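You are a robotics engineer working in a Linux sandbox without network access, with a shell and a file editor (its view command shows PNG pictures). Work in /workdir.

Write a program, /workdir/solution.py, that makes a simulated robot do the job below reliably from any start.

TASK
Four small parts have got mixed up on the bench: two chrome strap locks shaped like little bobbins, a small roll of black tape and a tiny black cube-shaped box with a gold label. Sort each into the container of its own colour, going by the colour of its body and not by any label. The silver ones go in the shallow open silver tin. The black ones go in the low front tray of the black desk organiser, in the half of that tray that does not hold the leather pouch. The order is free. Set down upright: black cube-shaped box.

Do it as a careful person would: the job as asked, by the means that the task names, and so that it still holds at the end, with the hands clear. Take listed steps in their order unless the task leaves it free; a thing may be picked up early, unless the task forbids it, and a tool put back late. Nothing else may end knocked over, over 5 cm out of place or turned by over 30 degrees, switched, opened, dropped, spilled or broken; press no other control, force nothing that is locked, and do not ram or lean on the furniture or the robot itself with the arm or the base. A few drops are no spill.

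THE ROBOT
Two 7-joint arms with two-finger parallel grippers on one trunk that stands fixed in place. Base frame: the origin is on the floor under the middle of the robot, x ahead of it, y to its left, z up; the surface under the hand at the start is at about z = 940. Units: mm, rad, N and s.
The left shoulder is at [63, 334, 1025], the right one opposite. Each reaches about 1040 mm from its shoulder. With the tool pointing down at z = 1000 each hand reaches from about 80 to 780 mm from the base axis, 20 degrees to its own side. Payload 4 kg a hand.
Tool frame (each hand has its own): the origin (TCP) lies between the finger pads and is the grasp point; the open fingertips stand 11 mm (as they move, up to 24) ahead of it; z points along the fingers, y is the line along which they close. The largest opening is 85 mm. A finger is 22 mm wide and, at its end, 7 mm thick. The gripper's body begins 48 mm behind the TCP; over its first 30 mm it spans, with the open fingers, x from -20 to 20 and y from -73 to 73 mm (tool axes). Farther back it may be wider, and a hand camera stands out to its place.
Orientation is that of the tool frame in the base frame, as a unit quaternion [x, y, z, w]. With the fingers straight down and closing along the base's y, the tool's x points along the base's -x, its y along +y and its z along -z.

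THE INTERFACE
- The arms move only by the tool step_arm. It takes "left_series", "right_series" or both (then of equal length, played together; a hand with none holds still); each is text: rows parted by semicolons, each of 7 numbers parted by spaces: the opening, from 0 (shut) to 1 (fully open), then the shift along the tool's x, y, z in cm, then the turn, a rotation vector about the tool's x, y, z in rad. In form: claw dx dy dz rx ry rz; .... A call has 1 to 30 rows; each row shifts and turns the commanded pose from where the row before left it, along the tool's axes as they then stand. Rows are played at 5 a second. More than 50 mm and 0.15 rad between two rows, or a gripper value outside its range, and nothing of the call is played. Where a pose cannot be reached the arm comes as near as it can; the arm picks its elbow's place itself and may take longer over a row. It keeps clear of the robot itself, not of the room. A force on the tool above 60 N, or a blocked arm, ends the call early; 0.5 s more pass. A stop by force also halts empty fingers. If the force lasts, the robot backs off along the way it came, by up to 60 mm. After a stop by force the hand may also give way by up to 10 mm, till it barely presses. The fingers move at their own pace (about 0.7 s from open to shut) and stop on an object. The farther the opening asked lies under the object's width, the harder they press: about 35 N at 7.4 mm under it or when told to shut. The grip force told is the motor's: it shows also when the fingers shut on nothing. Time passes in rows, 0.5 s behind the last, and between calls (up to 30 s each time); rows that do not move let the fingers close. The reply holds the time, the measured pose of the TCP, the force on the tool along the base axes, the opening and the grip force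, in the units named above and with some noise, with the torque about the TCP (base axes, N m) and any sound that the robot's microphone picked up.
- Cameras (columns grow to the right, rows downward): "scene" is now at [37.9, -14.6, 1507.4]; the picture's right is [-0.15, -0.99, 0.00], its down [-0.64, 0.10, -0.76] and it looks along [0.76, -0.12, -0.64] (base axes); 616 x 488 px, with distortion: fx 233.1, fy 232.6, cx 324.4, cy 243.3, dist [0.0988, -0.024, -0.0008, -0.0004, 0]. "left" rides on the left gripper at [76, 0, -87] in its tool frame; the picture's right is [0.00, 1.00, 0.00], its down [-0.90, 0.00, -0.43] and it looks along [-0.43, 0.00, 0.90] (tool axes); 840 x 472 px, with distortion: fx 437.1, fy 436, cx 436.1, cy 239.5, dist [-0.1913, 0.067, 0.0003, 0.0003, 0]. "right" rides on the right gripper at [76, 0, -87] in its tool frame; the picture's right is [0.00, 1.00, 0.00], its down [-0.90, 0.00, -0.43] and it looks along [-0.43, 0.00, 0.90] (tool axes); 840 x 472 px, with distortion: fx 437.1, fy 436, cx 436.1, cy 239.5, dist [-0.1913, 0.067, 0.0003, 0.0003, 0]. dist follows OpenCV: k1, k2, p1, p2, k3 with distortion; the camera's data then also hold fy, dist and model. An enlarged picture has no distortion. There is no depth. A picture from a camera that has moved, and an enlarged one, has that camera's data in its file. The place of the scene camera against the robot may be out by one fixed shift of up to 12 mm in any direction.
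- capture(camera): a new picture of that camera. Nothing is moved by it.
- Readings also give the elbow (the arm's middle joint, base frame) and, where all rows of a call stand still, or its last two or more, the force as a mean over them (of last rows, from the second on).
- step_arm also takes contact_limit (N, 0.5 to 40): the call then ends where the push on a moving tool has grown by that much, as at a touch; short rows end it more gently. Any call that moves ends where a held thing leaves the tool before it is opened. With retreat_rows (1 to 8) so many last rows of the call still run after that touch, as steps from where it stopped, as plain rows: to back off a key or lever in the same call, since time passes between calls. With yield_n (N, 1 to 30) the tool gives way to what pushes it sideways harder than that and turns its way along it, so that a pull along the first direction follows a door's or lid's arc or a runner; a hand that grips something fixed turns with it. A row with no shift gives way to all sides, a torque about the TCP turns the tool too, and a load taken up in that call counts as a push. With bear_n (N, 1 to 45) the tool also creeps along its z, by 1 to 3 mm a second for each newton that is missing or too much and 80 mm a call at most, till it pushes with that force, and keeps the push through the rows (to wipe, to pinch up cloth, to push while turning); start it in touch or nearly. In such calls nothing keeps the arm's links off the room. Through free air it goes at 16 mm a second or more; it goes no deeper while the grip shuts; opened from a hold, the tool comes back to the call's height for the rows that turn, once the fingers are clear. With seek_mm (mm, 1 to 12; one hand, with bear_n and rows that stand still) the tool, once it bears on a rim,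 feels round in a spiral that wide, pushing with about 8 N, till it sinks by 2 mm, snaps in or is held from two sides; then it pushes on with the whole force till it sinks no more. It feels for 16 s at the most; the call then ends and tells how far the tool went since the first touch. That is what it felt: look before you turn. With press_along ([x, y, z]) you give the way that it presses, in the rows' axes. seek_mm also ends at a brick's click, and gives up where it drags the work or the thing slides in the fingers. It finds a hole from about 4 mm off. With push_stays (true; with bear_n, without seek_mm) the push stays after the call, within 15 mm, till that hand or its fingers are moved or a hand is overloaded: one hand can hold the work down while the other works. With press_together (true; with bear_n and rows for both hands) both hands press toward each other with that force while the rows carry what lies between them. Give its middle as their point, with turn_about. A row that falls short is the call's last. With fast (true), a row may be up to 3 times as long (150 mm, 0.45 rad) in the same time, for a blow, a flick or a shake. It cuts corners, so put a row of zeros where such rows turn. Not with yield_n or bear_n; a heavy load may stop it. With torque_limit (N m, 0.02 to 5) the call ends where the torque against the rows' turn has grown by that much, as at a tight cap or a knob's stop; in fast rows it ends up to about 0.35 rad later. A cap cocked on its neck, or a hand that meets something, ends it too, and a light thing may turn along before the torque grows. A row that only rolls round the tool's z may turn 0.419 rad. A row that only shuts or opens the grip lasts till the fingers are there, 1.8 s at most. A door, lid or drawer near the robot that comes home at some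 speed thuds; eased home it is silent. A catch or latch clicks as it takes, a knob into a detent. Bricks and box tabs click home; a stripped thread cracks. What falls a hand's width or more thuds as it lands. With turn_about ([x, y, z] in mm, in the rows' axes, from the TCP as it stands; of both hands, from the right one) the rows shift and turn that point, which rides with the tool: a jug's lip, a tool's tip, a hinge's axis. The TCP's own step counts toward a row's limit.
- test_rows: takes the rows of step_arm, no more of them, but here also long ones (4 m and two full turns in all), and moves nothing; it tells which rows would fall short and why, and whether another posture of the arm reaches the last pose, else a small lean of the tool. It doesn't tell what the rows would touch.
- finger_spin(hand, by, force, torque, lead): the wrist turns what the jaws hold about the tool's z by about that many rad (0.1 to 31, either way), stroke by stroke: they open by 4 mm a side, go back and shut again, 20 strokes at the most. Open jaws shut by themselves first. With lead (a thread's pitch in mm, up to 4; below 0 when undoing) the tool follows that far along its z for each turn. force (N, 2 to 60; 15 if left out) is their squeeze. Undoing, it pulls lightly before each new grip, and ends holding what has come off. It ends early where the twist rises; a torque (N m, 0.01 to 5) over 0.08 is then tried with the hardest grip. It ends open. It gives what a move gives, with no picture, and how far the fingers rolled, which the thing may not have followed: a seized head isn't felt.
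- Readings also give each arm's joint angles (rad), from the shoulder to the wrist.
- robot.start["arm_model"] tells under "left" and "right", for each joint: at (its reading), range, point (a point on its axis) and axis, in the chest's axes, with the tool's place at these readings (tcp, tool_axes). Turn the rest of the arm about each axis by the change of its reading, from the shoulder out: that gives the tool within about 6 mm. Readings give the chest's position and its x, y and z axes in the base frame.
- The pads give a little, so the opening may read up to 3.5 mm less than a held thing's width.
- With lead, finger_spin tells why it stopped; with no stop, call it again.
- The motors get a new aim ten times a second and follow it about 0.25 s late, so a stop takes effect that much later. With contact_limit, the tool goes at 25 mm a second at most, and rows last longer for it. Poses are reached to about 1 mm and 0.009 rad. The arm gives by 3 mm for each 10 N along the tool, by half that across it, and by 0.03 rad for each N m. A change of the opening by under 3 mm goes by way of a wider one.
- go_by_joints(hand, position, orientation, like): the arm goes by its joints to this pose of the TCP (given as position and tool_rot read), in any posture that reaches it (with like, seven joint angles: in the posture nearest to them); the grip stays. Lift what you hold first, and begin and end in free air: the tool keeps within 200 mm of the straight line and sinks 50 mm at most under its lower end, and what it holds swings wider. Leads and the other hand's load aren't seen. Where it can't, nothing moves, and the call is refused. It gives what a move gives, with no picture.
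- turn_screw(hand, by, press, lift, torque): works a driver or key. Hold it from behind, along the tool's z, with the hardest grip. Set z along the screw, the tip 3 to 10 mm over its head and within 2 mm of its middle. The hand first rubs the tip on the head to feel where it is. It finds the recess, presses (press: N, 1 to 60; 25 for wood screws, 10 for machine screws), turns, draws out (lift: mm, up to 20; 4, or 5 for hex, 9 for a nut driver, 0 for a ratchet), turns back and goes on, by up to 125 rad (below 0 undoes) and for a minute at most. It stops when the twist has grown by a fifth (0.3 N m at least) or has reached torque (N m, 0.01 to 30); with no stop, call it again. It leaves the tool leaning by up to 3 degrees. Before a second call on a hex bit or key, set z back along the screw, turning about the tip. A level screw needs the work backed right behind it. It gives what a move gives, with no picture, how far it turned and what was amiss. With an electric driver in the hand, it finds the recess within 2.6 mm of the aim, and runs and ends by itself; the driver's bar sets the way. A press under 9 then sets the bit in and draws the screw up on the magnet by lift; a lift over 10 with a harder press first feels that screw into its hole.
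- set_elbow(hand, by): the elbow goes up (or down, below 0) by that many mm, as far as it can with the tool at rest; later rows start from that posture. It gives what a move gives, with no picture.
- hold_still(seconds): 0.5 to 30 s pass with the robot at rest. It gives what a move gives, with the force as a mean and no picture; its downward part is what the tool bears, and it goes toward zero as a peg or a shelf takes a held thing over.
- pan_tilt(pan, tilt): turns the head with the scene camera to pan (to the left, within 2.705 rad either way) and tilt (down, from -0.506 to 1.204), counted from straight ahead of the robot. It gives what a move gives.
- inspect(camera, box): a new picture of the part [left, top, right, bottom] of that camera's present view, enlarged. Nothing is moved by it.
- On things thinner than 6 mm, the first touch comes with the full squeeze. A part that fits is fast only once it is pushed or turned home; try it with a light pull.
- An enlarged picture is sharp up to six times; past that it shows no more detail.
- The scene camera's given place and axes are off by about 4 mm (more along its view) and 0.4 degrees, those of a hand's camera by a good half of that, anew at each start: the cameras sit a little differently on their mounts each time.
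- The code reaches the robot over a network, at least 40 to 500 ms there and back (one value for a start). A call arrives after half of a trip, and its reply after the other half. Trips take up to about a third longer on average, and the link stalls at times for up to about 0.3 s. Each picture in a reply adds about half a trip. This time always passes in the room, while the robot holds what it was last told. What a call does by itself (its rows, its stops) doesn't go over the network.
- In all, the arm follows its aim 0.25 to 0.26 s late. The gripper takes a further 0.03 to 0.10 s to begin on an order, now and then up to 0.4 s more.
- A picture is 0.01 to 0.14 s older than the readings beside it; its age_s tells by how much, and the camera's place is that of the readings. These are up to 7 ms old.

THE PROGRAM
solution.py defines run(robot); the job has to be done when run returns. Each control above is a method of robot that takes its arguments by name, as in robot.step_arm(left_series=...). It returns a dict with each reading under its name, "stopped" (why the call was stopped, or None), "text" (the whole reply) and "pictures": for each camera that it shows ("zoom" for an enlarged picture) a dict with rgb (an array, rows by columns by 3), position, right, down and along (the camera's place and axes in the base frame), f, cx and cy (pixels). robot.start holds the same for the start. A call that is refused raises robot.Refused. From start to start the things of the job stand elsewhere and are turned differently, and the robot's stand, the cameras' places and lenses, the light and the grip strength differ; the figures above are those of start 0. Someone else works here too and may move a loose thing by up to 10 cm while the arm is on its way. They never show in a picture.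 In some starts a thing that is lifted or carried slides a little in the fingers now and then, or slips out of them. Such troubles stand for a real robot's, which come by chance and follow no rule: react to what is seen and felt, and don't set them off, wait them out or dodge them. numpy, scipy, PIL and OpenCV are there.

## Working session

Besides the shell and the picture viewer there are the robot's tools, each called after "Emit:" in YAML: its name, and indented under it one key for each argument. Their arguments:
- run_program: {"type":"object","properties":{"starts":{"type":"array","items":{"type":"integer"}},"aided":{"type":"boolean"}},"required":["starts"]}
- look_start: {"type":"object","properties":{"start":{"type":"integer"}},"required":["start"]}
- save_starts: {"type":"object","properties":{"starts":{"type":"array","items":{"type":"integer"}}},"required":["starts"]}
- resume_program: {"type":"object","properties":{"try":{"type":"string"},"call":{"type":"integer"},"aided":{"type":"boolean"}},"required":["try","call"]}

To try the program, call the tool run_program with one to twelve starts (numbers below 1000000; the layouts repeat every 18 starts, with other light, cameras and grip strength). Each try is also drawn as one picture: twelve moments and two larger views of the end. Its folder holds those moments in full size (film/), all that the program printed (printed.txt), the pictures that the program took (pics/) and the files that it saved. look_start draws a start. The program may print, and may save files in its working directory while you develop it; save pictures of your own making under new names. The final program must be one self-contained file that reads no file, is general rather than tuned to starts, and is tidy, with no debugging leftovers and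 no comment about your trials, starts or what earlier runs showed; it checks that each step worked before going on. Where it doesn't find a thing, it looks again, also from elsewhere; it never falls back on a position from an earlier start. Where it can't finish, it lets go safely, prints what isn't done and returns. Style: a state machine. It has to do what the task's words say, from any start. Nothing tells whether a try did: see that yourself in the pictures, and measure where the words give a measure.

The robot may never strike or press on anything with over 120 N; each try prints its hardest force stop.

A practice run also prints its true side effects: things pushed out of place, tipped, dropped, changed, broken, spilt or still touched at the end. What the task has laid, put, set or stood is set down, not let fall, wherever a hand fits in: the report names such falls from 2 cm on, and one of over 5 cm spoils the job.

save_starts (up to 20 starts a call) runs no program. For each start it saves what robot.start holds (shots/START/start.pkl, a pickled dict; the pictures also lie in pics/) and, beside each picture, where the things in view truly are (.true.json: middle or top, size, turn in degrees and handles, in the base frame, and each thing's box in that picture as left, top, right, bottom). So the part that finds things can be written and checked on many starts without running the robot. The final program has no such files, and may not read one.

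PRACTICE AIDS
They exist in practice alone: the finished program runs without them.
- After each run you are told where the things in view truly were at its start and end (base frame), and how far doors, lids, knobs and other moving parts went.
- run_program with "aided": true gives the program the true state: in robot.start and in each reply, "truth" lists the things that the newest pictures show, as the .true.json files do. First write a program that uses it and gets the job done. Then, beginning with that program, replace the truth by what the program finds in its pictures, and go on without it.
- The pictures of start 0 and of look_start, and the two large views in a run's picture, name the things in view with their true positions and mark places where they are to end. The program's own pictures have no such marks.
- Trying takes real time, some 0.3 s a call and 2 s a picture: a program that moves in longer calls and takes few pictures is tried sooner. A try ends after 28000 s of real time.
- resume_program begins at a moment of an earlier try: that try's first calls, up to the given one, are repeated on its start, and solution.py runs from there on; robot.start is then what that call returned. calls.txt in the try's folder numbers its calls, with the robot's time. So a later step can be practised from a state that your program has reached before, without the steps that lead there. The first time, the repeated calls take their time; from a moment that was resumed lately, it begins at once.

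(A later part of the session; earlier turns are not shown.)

Emit:
run_program:
  starts: [198,199,200,201,202,203,204,205,206]

```text
start 198: the program ran to its end; ended at 140 s after 79 calls; force stops 0; side effects: none; picture: runs/041_start198/film.png
truly, at the start (base frame, mm): chrome strap lock middle [302.0, -126.0, 952.0], turned -149.0 degrees; pick tin middle [558.0, -22.0, 950.0], turned -1.0 degrees; chrome strap lock middle [427.0, -81.0, 952.0], turned 67.0 degrees; roll of black tape middle [317.0, -263.0, 949.0], turned 43.0 degrees; organiser front tray top [766.0, 260.0, 944.0], turned 0.0 degrees; black shim box middle [470.0, -220.0, 959.0], turned 0.0 degrees; seventh string fine tuner middle [368.0, 138.0, 1011.0], turned to -0.0 degrees (shut -900.0, open 900.0); sixth string fine tuner middle [378.0, 137.0, 1010.0], turned to -0.0 degrees (shut -900.0, open 900.0); fifth string fine tuner middle [389.0, 136.0, 1010.0], turned to -0.0 degrees (shut -900.0, open 900.0); fourth string fine tuner middle [399.0, 135.0, 1010.0], turned to -0.0 degrees (shut -900.0, open 900.0); third string fine tuner middle [410.0, 134.0, 1010.0], turned to -0.0 degrees (shut -900.0, open 900.0); second string fine tuner middle [420.0, 132.0, 1010.0], turned to -0.0 degrees (shut -900.0, open 900.0); first string fine tuner middle [431.0, 131.0, 1011.0], turned to -0.0 degrees (shut -900.0, open 900.0); floating bridge middle [401.0, 157.0, 1002.0], turned to 0.0 degrees (shut 0.0, open 11.0); strap button middle [393.0, 58.0, 966.0], turned to -0.0 degrees (shut 0.0, open 360.0); strap button screw middle [393.0, 56.0, 965.0], turned to 0.0 degrees (shut 0.0, open 720.0)
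truly, at the end (base frame, mm): chrome strap lock middle [575.0, -24.0, 956.0], turned -149.0 degrees; pick tin middle [558.0, -22.0, 950.0], turned -1.0 degrees; chrome strap lock middle [541.0, -24.0, 956.0], turned 51.0 degrees; roll of black tape middle [767.0, 298.0, 957.0], turned 43.0 degrees; organiser front tray top [766.0, 260.0, 944.0], turned 0.0 degrees; black shim box middle [765.0, 239.0, 967.0], turned 0.0 degrees; electric guitar middle [427.0, 546.0, 1024.0], turned -4.0 degrees; high b string middle [444.0, 492.0, 1055.0], slid to -0.0 (shut 0.0, open 3.0); third string middle [436.0, 493.0, 1055.0], slid to -0.0 (shut 0.0, open 3.0); tremolo arm middle [506.0, 172.0, 1040.0], turned to 0.1 degrees (shut 0.0, open -100.0); fifth string middle [418.0, 494.0, 1055.0], slid to -0.0 (shut 0.0, open 3.0); low e string middle [410.0, 494.0, 1055.0], slid to -0.0 (shut 0.0, open 3.0); low b string middle [401.0, 495.0, 1055.0], slid to -0.0 (shut 0.0, open 3.0); guitar volume knob middle [485.0, 164.0, 1009.0], turned to 0.0 degrees (shut 0.0, open 300.0); rubber work mat middle [444.0, 391.0, 941.0], turned 0.0 degrees; floating bridge middle [401.0, 157.0, 1002.0], turned to 0.0 degrees (shut 0.0, open 11.0)
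truly, parts that move: seventh string fine tuner turns from -900 (shut) to 900 (open) degrees: -0 at the start, -0 to -0 on the way, -0 at the end; sixth string fine tuner turns from -900 (shut) to 900 (open) degrees: -0 at the start, -0 to -0 on the way, -0 at the end; fifth string fine tuner turns from -900 (shut) to 900 (open) degrees: -0 at the start, -0 to -0 on the way, -0 at the end; fourth string fine tuner turns from -900 (shut) to 900 (open) degrees: -0 at the start, -0 to -0 on the way, -0 at the end; third string fine tuner turns from -900 (shut) to 900 (open) degrees: -0 at the start, -0 to -0 on the way, -0 at the end; second string fine tuner turns from -900 (shut) to 900 (open) degrees: -0 at the start, -0 to -0 on the way, -0 at the end; first string fine tuner turns from -900 (shut) to 900 (open) degrees: -0 at the start, -0 to -0 on the way, -0 at the end; floating bridge turns from 0 (shut) to 11 (open) degrees: 0 at the start, 0 to 0 on the way, 0 at the end
All four parts are in their containers.

start 199: the program ran to its end; ended at 156 s after 79 calls; force stops 0; side effects: none; picture: runs/041_start199/film.png
truly, at the start (base frame, mm): chrome strap lock middle [261.0, -125.0, 952.0], turned -92.0 degrees; pick tin middle [521.0, -92.0, 950.0], turned 169.0 degrees; chrome strap lock middle [190.0, -331.0, 952.0], turned 22.0 degrees; roll of black tape middle [332.0, -137.0, 949.0], turned 100.0 degrees; organiser front tray top [716.0, 210.0, 944.0], turned 0.0 degrees; black shim box middle [420.0, -270.0, 959.0], turned 0.0 degrees; first string fine tuner middle [381.0, 81.0, 1011.0], turned to -0.0 degrees (shut -900.0, open 900.0); second string fine tuner middle [370.0, 82.0, 1010.0], turned to -0.0 degrees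 (shut -900.0, open 900.0); third string fine tuner middle [360.0, 84.0, 1010.0], turned to -0.0 degrees (shut -900.0, open 900.0); fourth string fine tuner middle [349.0, 85.0, 1010.0], turned to -0.0 degrees (shut -900.0, open 900.0); fifth string fine tuner middle [339.0, 86.0, 1010.0], turned to -0.0 degrees (shut -900.0, open 900.0); sixth string fine tuner middle [328.0, 87.0, 1010.0], turned to -0.0 degrees (shut -900.0, open 900.0); tremolo arm middle [456.0, 122.0, 1040.0], turned to 0.1 degrees (shut 0.0, open -100.0); seventh string fine tuner middle [318.0, 88.0, 1011.0], turned to -0.0 degrees (shut -900.0, open 900.0); floating bridge middle [351.0, 107.0, 1002.0], turned to 0.0 degrees (shut 0.0, open 11.0); guitar volume knob middle [435.0, 114.0, 1009.0], turned to 0.0 degrees (shut 0.0, open 300.0)
truly, at the end (base frame, mm): chrome strap lock middle [505.0, -92.0, 956.0], turned -92.0 degrees; pick tin middle [521.0, -92.0, 950.0], turned 169.0 degrees; chrome strap lock middle [539.0, -95.0, 956.0], turned 22.0 degrees; roll of black tape middle [714.0, 250.0, 957.0], turned 100.0 degrees; organiser front tray top [716.0, 210.0, 944.0], turned 0.0 degrees; black shim box middle [715.0, 192.0, 967.0], turned 0.0 degrees; high e string middle [403.0, 441.0, 1055.0], slid to -0.0 (shut 0.0, open 3.0); high b string middle [394.0, 442.0, 1055.0], slid to -0.0 (shut 0.0, open 3.0); third string middle [386.0, 443.0, 1055.0], slid to -0.0 (shut 0.0, open 3.0); fourth string middle [377.0, 443.0, 1055.0], slid to -0.0 (shut 0.0, open 3.0); fifth string middle [368.0, 444.0, 1055.0], slid to -0.0 (shut 0.0, open 3.0); low e string middle [360.0, 444.0, 1055.0], slid to -0.0 (shut 0.0, open 3.0); low b string middle [351.0, 445.0, 1055.0], slid to -0.0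 (shut 0.0, open 3.0); electric guitar middle [377.0, 496.0, 1024.0], turned -4.0 degrees; tremolo arm middle [456.0, 122.0, 1040.0], turned to 0.1 degrees (shut 0.0, open -100.0); pickup switch middle [463.0, 142.0, 1014.0], turned to 30.0 degrees (shut -30.0, open 30.0)
truly, parts that move: first string fine tuner turns from -900 (shut) to 900 (open) degrees: -0 at the start, -0 to -0 on the way, -0 at the end; second string fine tuner turns from -900 (shut) to 900 (open) degrees: -0 at the start, -0 to -0 on the way, -0 at the end; third string fine tuner turns from -900 (shut) to 900 (open) degrees: -0 at the start, -0 to -0 on the way, -0 at the end; fourth string fine tuner turns from -900 (shut) to 900 (open) degrees: -0 at the start, -0 to -0 on the way, -0 at the end; fifth string fine tuner turns from -900 (shut) to 900 (open) degrees: -0 at the start, -0 to -0 on the way, -0 at the end; sixth string fine tuner turns from -900 (shut) to 900 (open) degrees: -0 at the start, -0 to -0 on the way, -0 at the end; tremolo arm turns from 0 (shut) to -100 (open) degrees: 0.1 at the start, 0.1 to 0.1 on the way, 0.1 at the end; seventh string fine tuner turns from -900 (shut) to 900 (open) degrees: -0 at the start, -0 to -0 on the way, -0 at the end
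All four parts are in their containers.

start 200: the program ran to its end; ended at 161 s after 80 calls; force stops 0; side effects: none; picture: runs/041_start200/film.png
truly, at the start (base frame, mm): chrome strap lock middle [344.0, -217.0, 952.0], turned 41.0 degrees; pick tin middle [711.0, -129.0, 950.0], turned -175.0 degrees; chrome strap lock middle [336.0, -294.0, 952.0], turned -134.0 degrees; roll of black tape middle [274.0, -268.0, 949.0], turned 111.0 degrees; organiser front tray top [766.0, 210.0, 944.0], turned 0.0 degrees; black shim box middle [470.0, -270.0, 959.0], turned 0.0 degrees; tremolo arm middle [506.0, 122.0, 1040.0], turned to 0.1 degrees (shut 0.0, open -100.0); first string fine tuner middle [431.0, 81.0, 1011.0], turned to -0.0 degrees (shut -900.0, open 900.0); second string fine tuner middle [420.0, 82.0, 1010.0], turned to -0.0 degrees (shut -900.0, open 900.0); third string fine tuner middle [410.0, 84.0, 1010.0], turned to -0.0 degrees (shut -900.0, open 900.0); fourth string fine tuner middle [399.0, 85.0, 1010.0], turned to -0.0 degrees (shut -900.0, open 900.0); guitar volume knob middle [485.0, 114.0, 1009.0], turned to 0.0 degrees (shut 0.0, open 300.0); guitar tone knob middle [519.0, 68.0, 1004.0], turned to 300.0 degrees (shut 0.0, open 300.0); fifth string fine tuner middle [389.0, 86.0, 1010.0], turned to -0.0 degrees (shut -900.0, open 900.0); sixth string fine tuner middle [378.0, 87.0, 1010.0], turned to -0.0 degrees (shut -900.0, open 900.0); floating bridge middle [401.0, 107.0, 1002.0], turned to 0.0 degrees (shut 0.0, open 11.0)
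truly, at the end (base frame, mm): chrome strap lock middle [695.0, -131.0, 956.0], turned 43.0 degrees; pick tin middle [711.0, -129.0, 950.0], turned -175.0 degrees; chrome strap lock middle [730.0, -127.0, 956.0], turned -75.0 degrees; roll of black tape middle [766.0, 249.0, 957.0], turned 114.0 degrees; organiser front tray top [766.0, 210.0, 944.0], turned 0.0 degrees; black shim box middle [766.0, 189.0, 967.0], turned 0.0 degrees; high e string middle [453.0, 441.0, 1055.0], slid to -0.0 (shut 0.0, open 3.0); high b string middle [444.0, 442.0, 1055.0], slid to -0.0 (shut 0.0, open 3.0); third string middle [436.0, 443.0, 1055.0], slid to -0.0 (shut 0.0, open 3.0); fourth string middle [427.0, 443.0, 1055.0], slid to -0.0 (shut 0.0, open 3.0); fifth string middle [418.0, 444.0, 1055.0], slid to -0.0 (shut 0.0, open 3.0); low e string middle [410.0, 444.0, 1055.0], slid to -0.0 (shut 0.0, open 3.0); low b string middle [401.0, 445.0, 1055.0], slid to -0.0 (shut 0.0, open 3.0); electric guitar middle [427.0, 496.0, 1024.0], turned -4.0 degrees; tremolo arm middle [506.0, 122.0, 1040.0], turned to 0.1 degrees (shut 0.0, open -100.0); rubber work mat middle [444.0, 341.0, 941.0], turned 0.0 degrees
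truly, parts that move: tremolo arm turns from 0 (shut) to -100 (open) degrees: 0.1 at the start, 0.1 to 0.1 on the way, 0.1 at the end; first string fine tuner turns from -900 (shut) to 900 (open) degrees: -0 at the start, -0 to -0 on the way, -0 at the end; second string fine tuner turns from -900 (shut) to 900 (open) degrees: -0 at the start, -0 to -0 on the way, -0 at the end; third string fine tuner turns from -900 (shut) to 900 (open) degrees: -0 at the start, -0 to -0 on the way, -0 at the end; fourth string fine tuner turns from -900 (shut) to 900 (open) degrees: -0 at the start, -0 to -0 on the way, -0 at the end; guitar volume knob turns from 0 (shut) to 300 (open) degrees: 0 at the start, 0 to 0 on the way, 0 at the end; guitar tone knob turns from 0 (shut) to 300 (open) degrees: 300 at the start, 300 to 300 on the way, 300 at the end; fifth string fine tuner turns from -900 (shut) to 900 (open) degrees: -0 at the start, -0 to -0 on the way, -0 at the end
All four parts are in their containers.

start 201: the program ran to its end; ended at 150 s after 79 calls; force stops 0; side effects: none; picture: runs/041_start201/film.png
truly, at the start (base frame, mm): chrome strap lock middle [540.0, -88.0, 952.0], turned 22.0 degrees; pick tin middle [643.0, -93.0, 950.0], turned -10.0 degrees; chrome strap lock middle [299.0, -390.0, 952.0], turned 159.0 degrees; roll of black tape middle [377.0, -339.0, 949.0], turned -17.0 degrees; organiser front tray top [766.0, 210.0, 944.0], turned 0.0 degrees; black shim box middle [470.0, -270.0, 959.0], turned 0.0 degrees; first string fine tuner middle [431.0, 81.0, 1011.0], turned to -0.0 degrees (shut -900.0, open 900.0); tremolo arm middle [506.0, 122.0, 1040.0], turned to 0.1 degrees (shut 0.0, open -100.0);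 second string fine tuner middle [420.0, 82.0, 1010.0], turned to -0.0 degrees (shut -900.0, open 900.0); third string fine tuner middle [410.0, 84.0, 1010.0], turned to -0.0 degrees (shut -900.0, open 900.0); fourth string fine tuner middle [399.0, 85.0, 1010.0], turned to -0.0 degrees (shut -900.0, open 900.0); guitar tone knob middle [519.0, 68.0, 1004.0], turned to 300.0 degrees (shut 0.0, open 300.0); fifth string fine tuner middle [389.0, 86.0, 1010.0], turned to -0.0 degrees (shut -900.0, open 900.0); guitar volume knob middle [485.0, 114.0, 1009.0], turned to 0.0 degrees (shut 0.0, open 300.0); sixth string fine tuner middle [378.0, 87.0, 1010.0], turned to -0.0 degrees (shut -900.0, open 900.0); seventh string fine tuner middle [368.0, 88.0, 1011.0], turned to -0.0 degrees (shut -900.0, open 900.0)
truly, at the end (base frame, mm): chrome strap lock middle [623.0, -91.0, 956.0], turned 54.0 degrees; pick tin middle [643.0, -93.0, 950.0], turned -10.0 degrees; chrome strap lock middle [660.0, -96.0, 956.0], turned 174.0 degrees; roll of black tape middle [766.0, 249.0, 957.0], turned 13.0 degrees; organiser front tray top [766.0, 210.0, 944.0], turned 0.0 degrees; black shim box middle [768.0, 191.0, 967.0], turned 0.0 degrees; high e string middle [453.0, 441.0, 1055.0], slid to -0.0 (shut 0.0, open 3.0); high b string middle [444.0, 442.0, 1055.0], slid to -0.0 (shut 0.0, open 3.0); third string middle [436.0, 443.0, 1055.0], slid to -0.0 (shut 0.0, open 3.0); fourth string middle [427.0, 443.0, 1055.0], slid to -0.0 (shut 0.0, open 3.0); fifth string middle [418.0, 444.0, 1055.0], slid to -0.0 (shut 0.0, open 3.0); low e string middle [410.0, 444.0, 1055.0], slid to -0.0 (shut 0.0, open 3.0); low b string middle [401.0, 445.0, 1055.0], slid to -0.0 (shut 0.0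, open 3.0); electric guitar middle [427.0, 496.0, 1024.0], turned -4.0 degrees; tremolo arm middle [506.0, 122.0, 1040.0], turned to 0.1 degrees (shut 0.0, open -100.0); rubber work mat middle [444.0, 341.0, 941.0], turned 0.0 degrees
truly, parts that move: first string fine tuner turns from -900 (shut) to 900 (open) degrees: -0 at the start, -0 to -0 on the way, -0 at the end; tremolo arm turns from 0 (shut) to -100 (open) degrees: 0.1 at the start, 0.1 to 0.1 on the way, 0.1 at the end; second string fine tuner turns from -900 (shut) to 900 (open) degrees: -0 at the start, -0 to -0 on the way, -0 at the end; third string fine tuner turns from -900 (shut) to 900 (open) degrees: -0 at the start, -0 to -0 on the way, -0 at the end; fourth string fine tuner turns from -900 (shut) to 900 (open) degrees: -0 at the start, -0 to -0 on the way, -0 at the end; guitar tone knob turns from 0 (shut) to 300 (open) degrees: 300 at the start, 300 to 300 on the way, 300 at the end; fifth string fine tuner turns from -900 (shut) to 900 (open) degrees: -0 at the start, -0 to -0 on the way, -0 at the end; guitar volume knob turns from 0 (shut) to 300 (open) degrees: 0 at the start, 0 to 0 on the way, 0 at the end
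All four parts are in their containers.

start 202: the program ran to its end; ended at 185 s after 93 calls; force stops 0; side effects: none; picture: runs/041_start202/film.png
truly, at the start (base frame, mm): chrome strap lock middle [327.0, -174.0, 952.0], turned -146.0 degrees; pick tin middle [644.0, -96.0, 950.0], turned -28.0 degrees; chrome strap lock middle [353.0, -263.0, 952.0], turned -78.0 degrees; roll of black tape middle [255.0, -118.0, 949.0], turned 37.0 degrees; organiser front tray top [716.0, 210.0, 944.0], turned 0.0 degrees; black shim box middle [420.0, -270.0, 959.0], turned 0.0 degrees; second string fine tuner middle [370.0, 82.0, 1010.0], turned to -0.0 degrees (shut -900.0, open 900.0); first string fine tuner middle [381.0, 81.0, 1011.0], turned to -0.0 degrees (shut -900.0, open 900.0); third string fine tuner middle [360.0, 84.0, 1010.0], turned to -0.0 degrees (shut -900.0, open 900.0); fourth string fine tuner middle [349.0, 85.0, 1010.0], turned to -0.0 degrees (shut -900.0, open 900.0); fifth string fine tuner middle [339.0, 86.0, 1010.0], turned to -0.0 degrees (shut -900.0, open 900.0); tremolo arm middle [456.0, 122.0, 1040.0], turned to 0.1 degrees (shut 0.0, open -100.0); sixth string fine tuner middle [328.0, 87.0, 1010.0], turned to -0.0 degrees (shut -900.0, open 900.0); seventh string fine tuner middle [318.0, 88.0, 1011.0], turned to -0.0 degrees (shut -900.0, open 900.0); floating bridge middle [351.0, 107.0, 1002.0], turned to 0.0 degrees (shut 0.0, open 11.0); guitar volume knob middle [435.0, 114.0, 1009.0], turned to 0.0 degrees (shut 0.0, open 300.0)
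truly, at the end (base frame, mm): chrome strap lock middle [658.0, -105.0, 956.0], turned -163.0 degrees; pick tin middle [644.0, -96.0, 950.0], turned -28.0 degrees; chrome strap lock middle [627.0, -91.0, 956.0], turned -78.0 degrees; roll of black tape middle [717.0, 248.0, 957.0], turned 9.0 degrees; organiser front tray top [716.0, 210.0, 944.0], turned 0.0 degrees; black shim box middle [718.0, 190.0, 967.0], turned 0.0 degrees; high e string middle [403.0, 441.0, 1055.0], slid to -0.0 (shut 0.0, open 3.0); high b string middle [394.0, 442.0, 1055.0], slid to -0.0 (shut 0.0, open 3.0); third string middle [386.0, 443.0, 1055.0], slid to -0.0 (shut 0.0, open 3.0); fourth string middle [377.0, 443.0, 1055.0], slid to -0.0 (shut 0.0, open 3.0); fifth string middle [368.0, 444.0, 1055.0], slid to -0.0 (shut 0.0, open 3.0); low e string middle [360.0, 444.0, 1055.0], slid to -0.0 (shut 0.0, open 3.0); low b string middle [351.0, 445.0, 1055.0], slid to -0.0 (shut 0.0, open 3.0); electric guitar middle [377.0, 496.0, 1024.0], turned -4.0 degrees; tremolo arm middle [456.0, 122.0, 1040.0], turned to 0.1 degrees (shut 0.0, open -100.0); pickup switch middle [463.0, 142.0, 1014.0], turned to 30.0 degrees (shut -30.0, open 30.0)
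truly, parts that move: second string fine tuner turns from -900 (shut) to 900 (open) degrees: -0 at the start, -0 to -0 on the way, -0 at the end; first string fine tuner turns from -900 (shut) to 900 (open) degrees: -0 at the start, -0 to -0 on the way, -0 at the end; third string fine tuner turns from -900 (shut) to 900 (open) degrees: -0 at the start, -0 to -0 on the way, -0 at the end; fourth string fine tuner turns from -900 (shut) to 900 (open) degrees: -0 at the start, -0 to -0 on the way, -0 at the end; fifth string fine tuner turns from -900 (shut) to 900 (open) degrees: -0 at the start, -0 to -0 on the way, -0 at the end; tremolo arm turns from 0 (shut) to -100 (open) degrees: 0.1 at the start, 0.1 to 0.1 on the way, 0.1 at the end; sixth string fine tuner turns from -900 (shut) to 900 (open) degrees: -0 at the start, -0 to -0 on the way, -0 at the end; seventh string fine tuner turns from -900 (shut) to 900 (open) degrees: -0 at the start, -0 to -0 on the way, -0 at the end
The strap lock is not where it was seen.
All four parts are in their containers.

start 203: the program ran to its end; ended at 192 s after 104 calls; force stops 0; side effects: none; picture: runs/041_start203/film.png
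truly, at the start (base frame, mm): chrome strap lock middle [495.0, -188.0, 952.0], turned -95.0 degrees; pick tin middle [655.0, -64.0, 950.0], turned -1.0 degrees; chrome strap lock middle [337.0, -290.0, 952.0], turned 140.0 degrees; roll of black tape middle [232.0, -307.0, 949.0], turned 30.0 degrees; organiser front tray top [716.0, 260.0, 944.0], turned 0.0 degrees; black shim box middle [420.0, -220.0, 959.0], turned 0.0 degrees; first string fine tuner middle [381.0, 131.0, 1011.0], turned to -0.0 degrees (shut -900.0, open 900.0); second string fine tuner middle [370.0, 132.0, 1010.0], turned to -0.0 degrees (shut -900.0, open 900.0); black shim box lid middle [420.0, -220.0, 981.0], turned 0.0 degrees; third string fine tuner middle [360.0, 134.0, 1010.0], turned to -0.0 degrees (shut -900.0, open 900.0); fourth string fine tuner middle [349.0, 135.0, 1010.0], turned to -0.0 degrees (shut -900.0, open 900.0); fifth string fine tuner middle [339.0, 136.0, 1010.0], turned to -0.0 degrees (shut -900.0, open 900.0); sixth string fine tuner middle [328.0, 137.0, 1010.0], turned to -0.0 degrees (shut -900.0, open 900.0); seventh string fine tuner middle [318.0, 138.0, 1011.0], turned to -0.0 degrees (shut -900.0, open 900.0); tremolo arm middle [456.0, 172.0, 1040.0], turned to 0.1 degrees (shut 0.0, open -100.0); floating bridge middle [351.0, 157.0, 1002.0], turned to 0.0 degrees (shut 0.0, open 11.0)
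truly, at the end (base frame, mm): chrome strap lock middle [635.0, -62.0, 956.0], turned -45.0 degrees; pick tin middle [655.0, -64.0, 950.0], turned -1.0 degrees; chrome strap lock middle [671.0, -64.0, 956.0], turned 139.0 degrees; roll of black tape middle [716.0, 300.0, 957.0], turned 61.0 degrees; organiser front tray top [716.0, 260.0, 944.0], turned 0.0 degrees; black shim box middle [714.0, 242.0, 967.0], turned 0.0 degrees; high e string middle [403.0, 491.0, 1055.0], slid to -0.0 (shut 0.0, open 3.0); tremolo arm middle [456.0, 172.0, 1040.0], turned to 0.1 degrees (shut 0.0, open -100.0); high b string middle [394.0, 492.0, 1055.0], slid to -0.0 (shut 0.0, open 3.0); third string middle [386.0, 493.0, 1055.0], slid to -0.0 (shut 0.0, open 3.0); pickup switch middle [463.0, 192.0, 1014.0], turned to 30.0 degrees (shut -30.0, open 30.0); fourth string middle [377.0, 493.0, 1055.0], slid to -0.0 (shut 0.0, open 3.0); electric guitar middle [377.0, 546.0, 1024.0], turned -4.0 degrees; fifth string middle [368.0, 494.0, 1055.0], slid to -0.0 (shut 0.0, open 3.0); low e string middle [360.0, 494.0, 1055.0], slid to -0.0 (shut 0.0, open 3.0); low b string middle [351.0, 495.0, 1055.0], slid to -0.0 (shut 0.0, open 3.0)
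truly, parts that move: first string fine tuner turns from -900 (shut) to 900 (open) degrees: -0 at the start, -0 to -0 on the way, -0 at the end; second string fine tuner turns from -900 (shut) to 900 (open) degrees: -0 at the start, -0 to -0 on the way, -0 at the end; third string fine tuner turns from -900 (shut) to 900 (open) degrees: -0 at the start, -0 to -0 on the way, -0 at the end; fourth string fine tuner turns from -900 (shut) to 900 (open) degrees: -0 at the start, -0 to -0 on the way, -0 at the end; fifth string fine tuner turns from -900 (shut) to 900 (open) degrees: -0 at the start, -0 to -0 on the way, -0 at the end; sixth string fine tuner turns from -900 (shut) to 900 (open) degrees: -0 at the start, -0 to -0 on the way, -0 at the end; seventh string fine tuner turns from -900 (shut) to 900 (open) degrees: -0 at the start, -0 to -0 on the way, -0 at the end; tremolo arm turns from 0 (shut) to -100 (open) degrees: 0.1 at the start, 0.1 to 0.1 on the way, 0.1 at the end
The strap lock is not where it was seen.
Setback in APPROACH: the left arm fell short
All four parts are in their containers.

start 204: the program ran to its end; ended at 174 s after 102 calls; force stops 0; side effects: none; picture: runs/041_start204/film.png
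truly, at the start (base frame, mm): chrome strap lock middle [381.0, -58.0, 952.0], turned 82.0 degrees; pick tin middle [723.0, -59.0, 950.0], turned 34.0 degrees; chrome strap lock middle [463.0, -182.0, 952.0], turned 125.0 degrees; roll of black tape middle [338.0, -144.0, 949.0], turned 162.0 degrees; black shim box middle [520.0, -220.0, 959.0], turned 0.0 degrees; seventh string fine tuner middle [418.0, 138.0, 1011.0], turned to -0.0 degrees (shut -900.0, open 900.0); sixth string fine tuner middle [428.0, 137.0, 1010.0], turned to -0.0 degrees (shut -900.0, open 900.0); fifth string fine tuner middle [439.0, 136.0, 1010.0], turned to -0.0 degrees (shut -900.0, open 900.0); fourth string fine tuner middle [449.0, 135.0, 1010.0], turned to -0.0 degrees (shut -900.0, open 900.0); third string fine tuner middle [460.0, 134.0, 1010.0], turned to -0.0 degrees (shut -900.0, open 900.0); second string fine tuner middle [470.0, 132.0, 1010.0], turned to -0.0 degrees (shut -900.0, open 900.0); floating bridge middle [451.0, 157.0, 1002.0], turned to 0.0 degrees (shut 0.0, open 11.0); first string fine tuner middle [481.0, 131.0, 1011.0], turned to -0.0 degrees (shut -900.0, open 900.0); strap button middle [443.0, 58.0, 966.0], turned to -0.0 degrees (shut 0.0, open 360.0); strap button screw middle [443.0, 56.0, 965.0], turned to 0.0 degrees (shut 0.0, open 720.0); pale green cloth middle [342.0, 41.0, 949.0], its own corners [[354.0, 79.0, 945.0], [390.0, 48.0, 965.0], [334.0, -10.0, 943.0], [290.0, 36.0, 946.0]], 98% lying open
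truly, at the end (base frame, mm): chrome strap lock middle [705.0, -64.0, 952.0], turned 74.0 degrees; pick tin middle [721.0, -59.0, 950.0], turned 34.0 degrees; chrome strap lock middle [734.0, -48.0, 956.0], turned 124.0 degrees; roll of black tape middle [817.0, 296.0, 957.0], turned 162.0 degrees; organiser front tray top [816.0, 260.0, 944.0], turned 0.0 degrees; black shim box middle [818.0, 239.0, 967.0], turned 0.0 degrees; electric guitar middle [477.0, 546.0, 1024.0], turned -4.0 degrees; high b string middle [494.0, 492.0, 1055.0], slid to -0.0 (shut 0.0, open 3.0); third string middle [486.0, 493.0, 1055.0], slid to -0.0 (shut 0.0, open 3.0); high e string middle [503.0, 491.0, 1055.0], slid to -0.0 (shut 0.0, open 3.0); fourth string middle [477.0, 493.0, 1055.0], slid to -0.0 (shut 0.0, open 3.0); fifth string middle [468.0, 494.0, 1055.0], slid to -0.0 (shut 0.0, open 3.0); low e string middle [460.0, 494.0, 1055.0], slid to -0.0 (shut 0.0, open 3.0); low b string middle [451.0, 495.0, 1055.0], slid to -0.0 (shut 0.0, open 3.0); tremolo arm middle [556.0, 172.0, 1040.0], turned to 0.1 degrees (shut 0.0, open -100.0); pickup switch middle [563.0, 192.0, 1014.0], turned to 30.0 degrees (shut -30.0, open 30.0)
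truly, parts that move: seventh string fine tuner turns from -900 (shut) to 900 (open) degrees: -0 at the start, -0 to -0 on the way, -0 at the end; sixth string fine tuner turns from -900 (shut) to 900 (open) degrees: -0 at the start, -0 to -0 on the way, -0 at the end; fifth string fine tuner turns from -900 (shut) to 900 (open) degrees: -0 at the start, -0 to -0 on the way, -0 at the end; fourth string fine tuner turns from -900 (shut) to 900 (open) degrees: -0 at the start, -0 to -0 on the way, -0 at the end; third string fine tuner turns from -900 (shut) to 900 (open) degrees: -0 at the start, -0 to -0 on the way, -0 at the end; second string fine tuner turns from -900 (shut) to 900 (open) degrees: -0 at the start, -0 to -0 on the way, -0 at the end; floating bridge turns from 0 (shut) to 11 (open) degrees: 0 at the start, 0 to 0 on the way, 0 at the end; first string fine tuner turns from -900 (shut) to 900 (open) degrees: -0 at the start, -0 to -0 on the way, -0 at the end
Setback in CARRY: stopped in row 7 (right hand): the held thing left the tool; the commanded pose is now the measured one
The strap lock does not show in the tin.
All four parts are in their containers.

start 205: the program ran to its end; ended at 153 s after 80 calls; force stops 0; side effects: none; picture: runs/041_start205/film.png
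truly, at the start (base frame, mm): chrome strap lock middle [413.0, -178.0, 952.0], turned 159.0 degrees; pick tin middle [590.0, -85.0, 950.0], turned 104.0 degrees; chrome strap lock middle [314.0, -318.0, 952.0], turned -79.0 degrees; roll of black tape middle [229.0, -239.0, 949.0], turned 58.0 degrees; organiser front tray top [766.0, 210.0, 944.0], turned 0.0 degrees; black shim box middle [470.0, -270.0, 959.0], turned 0.0 degrees; seventh string fine tuner middle [368.0, 88.0, 1011.0], turned to -0.0 degrees (shut -900.0, open 900.0); sixth string fine tuner middle [378.0, 87.0, 1010.0], turned to -0.0 degrees (shut -900.0, open 900.0); fifth string fine tuner middle [389.0, 86.0, 1010.0], turned to -0.0 degrees (shut -900.0, open 900.0); fourth string fine tuner middle [399.0, 85.0, 1010.0], turned to -0.0 degrees (shut -900.0, open 900.0); third string fine tuner middle [410.0, 84.0, 1010.0], turned to -0.0 degrees (shut -900.0, open 900.0); second string fine tuner middle [420.0, 82.0, 1010.0], turned to -0.0 degrees (shut -900.0, open 900.0); first string fine tuner middle [431.0, 81.0, 1011.0], turned to -0.0 degrees (shut -900.0, open 900.0); floating bridge middle [401.0, 107.0, 1002.0], turned to 0.0 degrees (shut 0.0, open 11.0); tremolo arm middle [506.0, 122.0, 1040.0], turned to 0.1 degrees (shut 0.0, open -100.0); guitar volume knob middle [485.0, 114.0, 1009.0], turned to 0.0 degrees (shut 0.0, open 300.0)
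truly, at the end (base frame, mm): chrome strap lock middle [586.0, -69.0, 956.0], turned 150.0 degrees; pick tin middle [590.0, -85.0, 950.0], turned 104.0 degrees; chrome strap lock middle [594.0, -101.0, 956.0], turned -79.0 degrees; roll of black tape middle [765.0, 254.0, 957.0], turned 60.0 degrees; organiser front tray top [766.0, 210.0, 944.0], turned 0.0 degrees; black shim box middle [764.0, 195.0, 967.0], turned 1.0 degrees; high e string middle [453.0, 441.0, 1055.0], slid to -0.0 (shut 0.0, open 3.0); high b string middle [444.0, 442.0, 1055.0], slid to -0.0 (shut 0.0, open 3.0); third string middle [436.0, 443.0, 1055.0], slid to -0.0 (shut 0.0, open 3.0); fourth string middle [427.0, 443.0, 1055.0], slid to -0.0 (shut 0.0, open 3.0); fifth string middle [418.0, 444.0, 1055.0], slid to -0.0 (shut 0.0, open 3.0); low e string middle [410.0, 444.0, 1055.0], slid to -0.0 (shut 0.0, open 3.0); low b string middle [401.0, 445.0, 1055.0], slid to -0.0 (shut 0.0, open 3.0); electric guitar middle [427.0, 496.0, 1024.0], turned -4.0 degrees; tremolo arm middle [506.0, 122.0, 1040.0], turned to 0.1 degrees (shut 0.0, open -100.0); rubber work mat middle [444.0, 341.0, 941.0], turned 0.0 degrees
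truly, parts that move: seventh string fine tuner turns from -900 (shut) to 900 (open) degrees: -0 at the start, -0 to -0 on the way, -0 at the end; sixth string fine tuner turns from -900 (shut) to 900 (open) degrees: -0 at the start, -0 to -0 on the way, -0 at the end; fifth string fine tuner turns from -900 (shut) to 900 (open) degrees: -0 at the start, -0 to -0 on the way, -0 at the end; fourth string fine tuner turns from -900 (shut) to 900 (open) degrees: -0 at the start, -0 to -0 on the way, -0 at the end; third string fine tuner turns from -900 (shut) to 900 (open) degrees: -0 at the start, -0 to -0 on the way, -0 at the end; second string fine tuner turns from -900 (shut) to 900 (open) degrees: -0 at the start, -0 to -0 on the way, -0 at the end; first string fine tuner turns from -900 (shut) to 900 (open) degrees: -0 at the start, -0 to -0 on the way, -0 at the end; floating bridge turns from 0 (shut) to 11 (open) degrees: 0 at the start, 0 to 0 on the way, 0 at the end
All four parts are in their containers.

start 206: the program ran to its end; ended at 149 s after 80 calls; force stops 0; side effects: none; picture: runs/041_start206/film.png
truly, at the start (base frame, mm): chrome strap lock middle [388.0, -70.0, 952.0], turned -158.0 degrees; pick tin middle [570.0, -40.0, 950.0], turned 90.0 degrees; chrome strap lock middle [383.0, -267.0, 952.0], turned -19.0 degrees; roll of black tape middle [186.0, -184.0, 949.0], turned -85.0 degrees; organiser front tray top [716.0, 260.0, 944.0], turned 0.0 degrees; black shim box middle [420.0, -220.0, 959.0], turned 0.0 degrees; first string fine tuner middle [381.0, 131.0, 1011.0], turned to -0.0 degrees (shut -900.0, open 900.0); second string fine tuner middle [370.0, 132.0, 1010.0], turned to -0.0 degrees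 (shut -900.0, open 900.0); third string fine tuner middle [360.0, 134.0, 1010.0], turned to -0.0 degrees (shut -900.0, open 900.0); fourth string fine tuner middle [349.0, 135.0, 1010.0], turned to -0.0 degrees (shut -900.0, open 900.0); fifth string fine tuner middle [339.0, 136.0, 1010.0], turned to -0.0 degrees (shut -900.0, open 900.0); sixth string fine tuner middle [328.0, 137.0, 1010.0], turned to -0.0 degrees (shut -900.0, open 900.0); seventh string fine tuner middle [318.0, 138.0, 1011.0], turned to -0.0 degrees (shut -900.0, open 900.0); tremolo arm middle [456.0, 172.0, 1040.0], turned to 0.1 degrees (shut 0.0, open -100.0); floating bridge middle [351.0, 157.0, 1002.0], turned to 0.0 degrees (shut 0.0, open 11.0); guitar tone knob middle [469.0, 118.0, 1004.0], turned to 300.0 degrees (shut 0.0, open 300.0)
truly, at the end (base frame, mm): chrome strap lock middle [571.0, -25.0, 956.0], turned -158.0 degrees; pick tin middle [570.0, -40.0, 950.0], turned 90.0 degrees; chrome strap lock middle [568.0, -57.0, 956.0], turned -18.0 degrees; roll of black tape middle [719.0, 300.0, 957.0], turned -86.0 degrees; organiser front tray top [716.0, 260.0, 944.0], turned 0.0 degrees; black shim box middle [715.0, 241.0, 967.0], turned 1.0 degrees; tremolo arm middle [456.0, 172.0, 1040.0], turned to 0.1 degrees (shut 0.0, open -100.0); high e string middle [403.0, 491.0, 1055.0], slid to -0.0 (shut 0.0, open 3.0); high b string middle [394.0, 492.0, 1055.0], slid to -0.0 (shut 0.0, open 3.0); third string middle [386.0, 493.0, 1055.0], slid to -0.0 (shut 0.0, open 3.0); fourth string middle [377.0, 493.0, 1055.0], slid to -0.0 (shut 0.0, open 3.0); electric guitar middle [377.0, 546.0, 1024.0], turned -4.0 degrees; fifth string middle [368.0, 494.0, 1055.0], slid to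 -0.0 (shut 0.0, open 3.0); low e string middle [360.0, 494.0, 1055.0], slid to -0.0 (shut 0.0, open 3.0); low b string middle [351.0, 495.0, 1055.0], slid to -0.0 (shut 0.0, open 3.0); guitar volume knob middle [435.0, 164.0, 1009.0], turned to 0.0 degrees (shut 0.0, open 300.0)
truly, parts that move: first string fine tuner turns from -900 (shut) to 900 (open) degrees: -0 at the start, -0 to -0 on the way, -0 at the end; second string fine tuner turns from -900 (shut) to 900 (open) degrees: -0 at the start, -0 to -0 on the way, -0 at the end; third string fine tuner turns from -900 (shut) to 900 (open) degrees: -0 at the start, -0 to -0 on the way, -0 at the end; fourth string fine tuner turns from -900 (shut) to 900 (open) degrees: -0 at the start, -0 to -0 on the way, -0 at the end; fifth string fine tuner turns from -900 (shut) to 900 (open) degrees: -0 at the start, -0 to -0 on the way, -0 at the end; sixth string fine tuner turns from -900 (shut) to 900 (open) degrees: -0 at the start, -0 to -0 on the way, -0 at the end; seventh string fine tuner turns from -900 (shut) to 900 (open) degrees: -0 at the start, -0 to -0 on the way, -0 at the end; tremolo arm turns from 0 (shut) to -100 (open) degrees: 0.1 at the start, 0.1 to 0.1 on the way, 0.1 at the end
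All four parts are in their containers.
```

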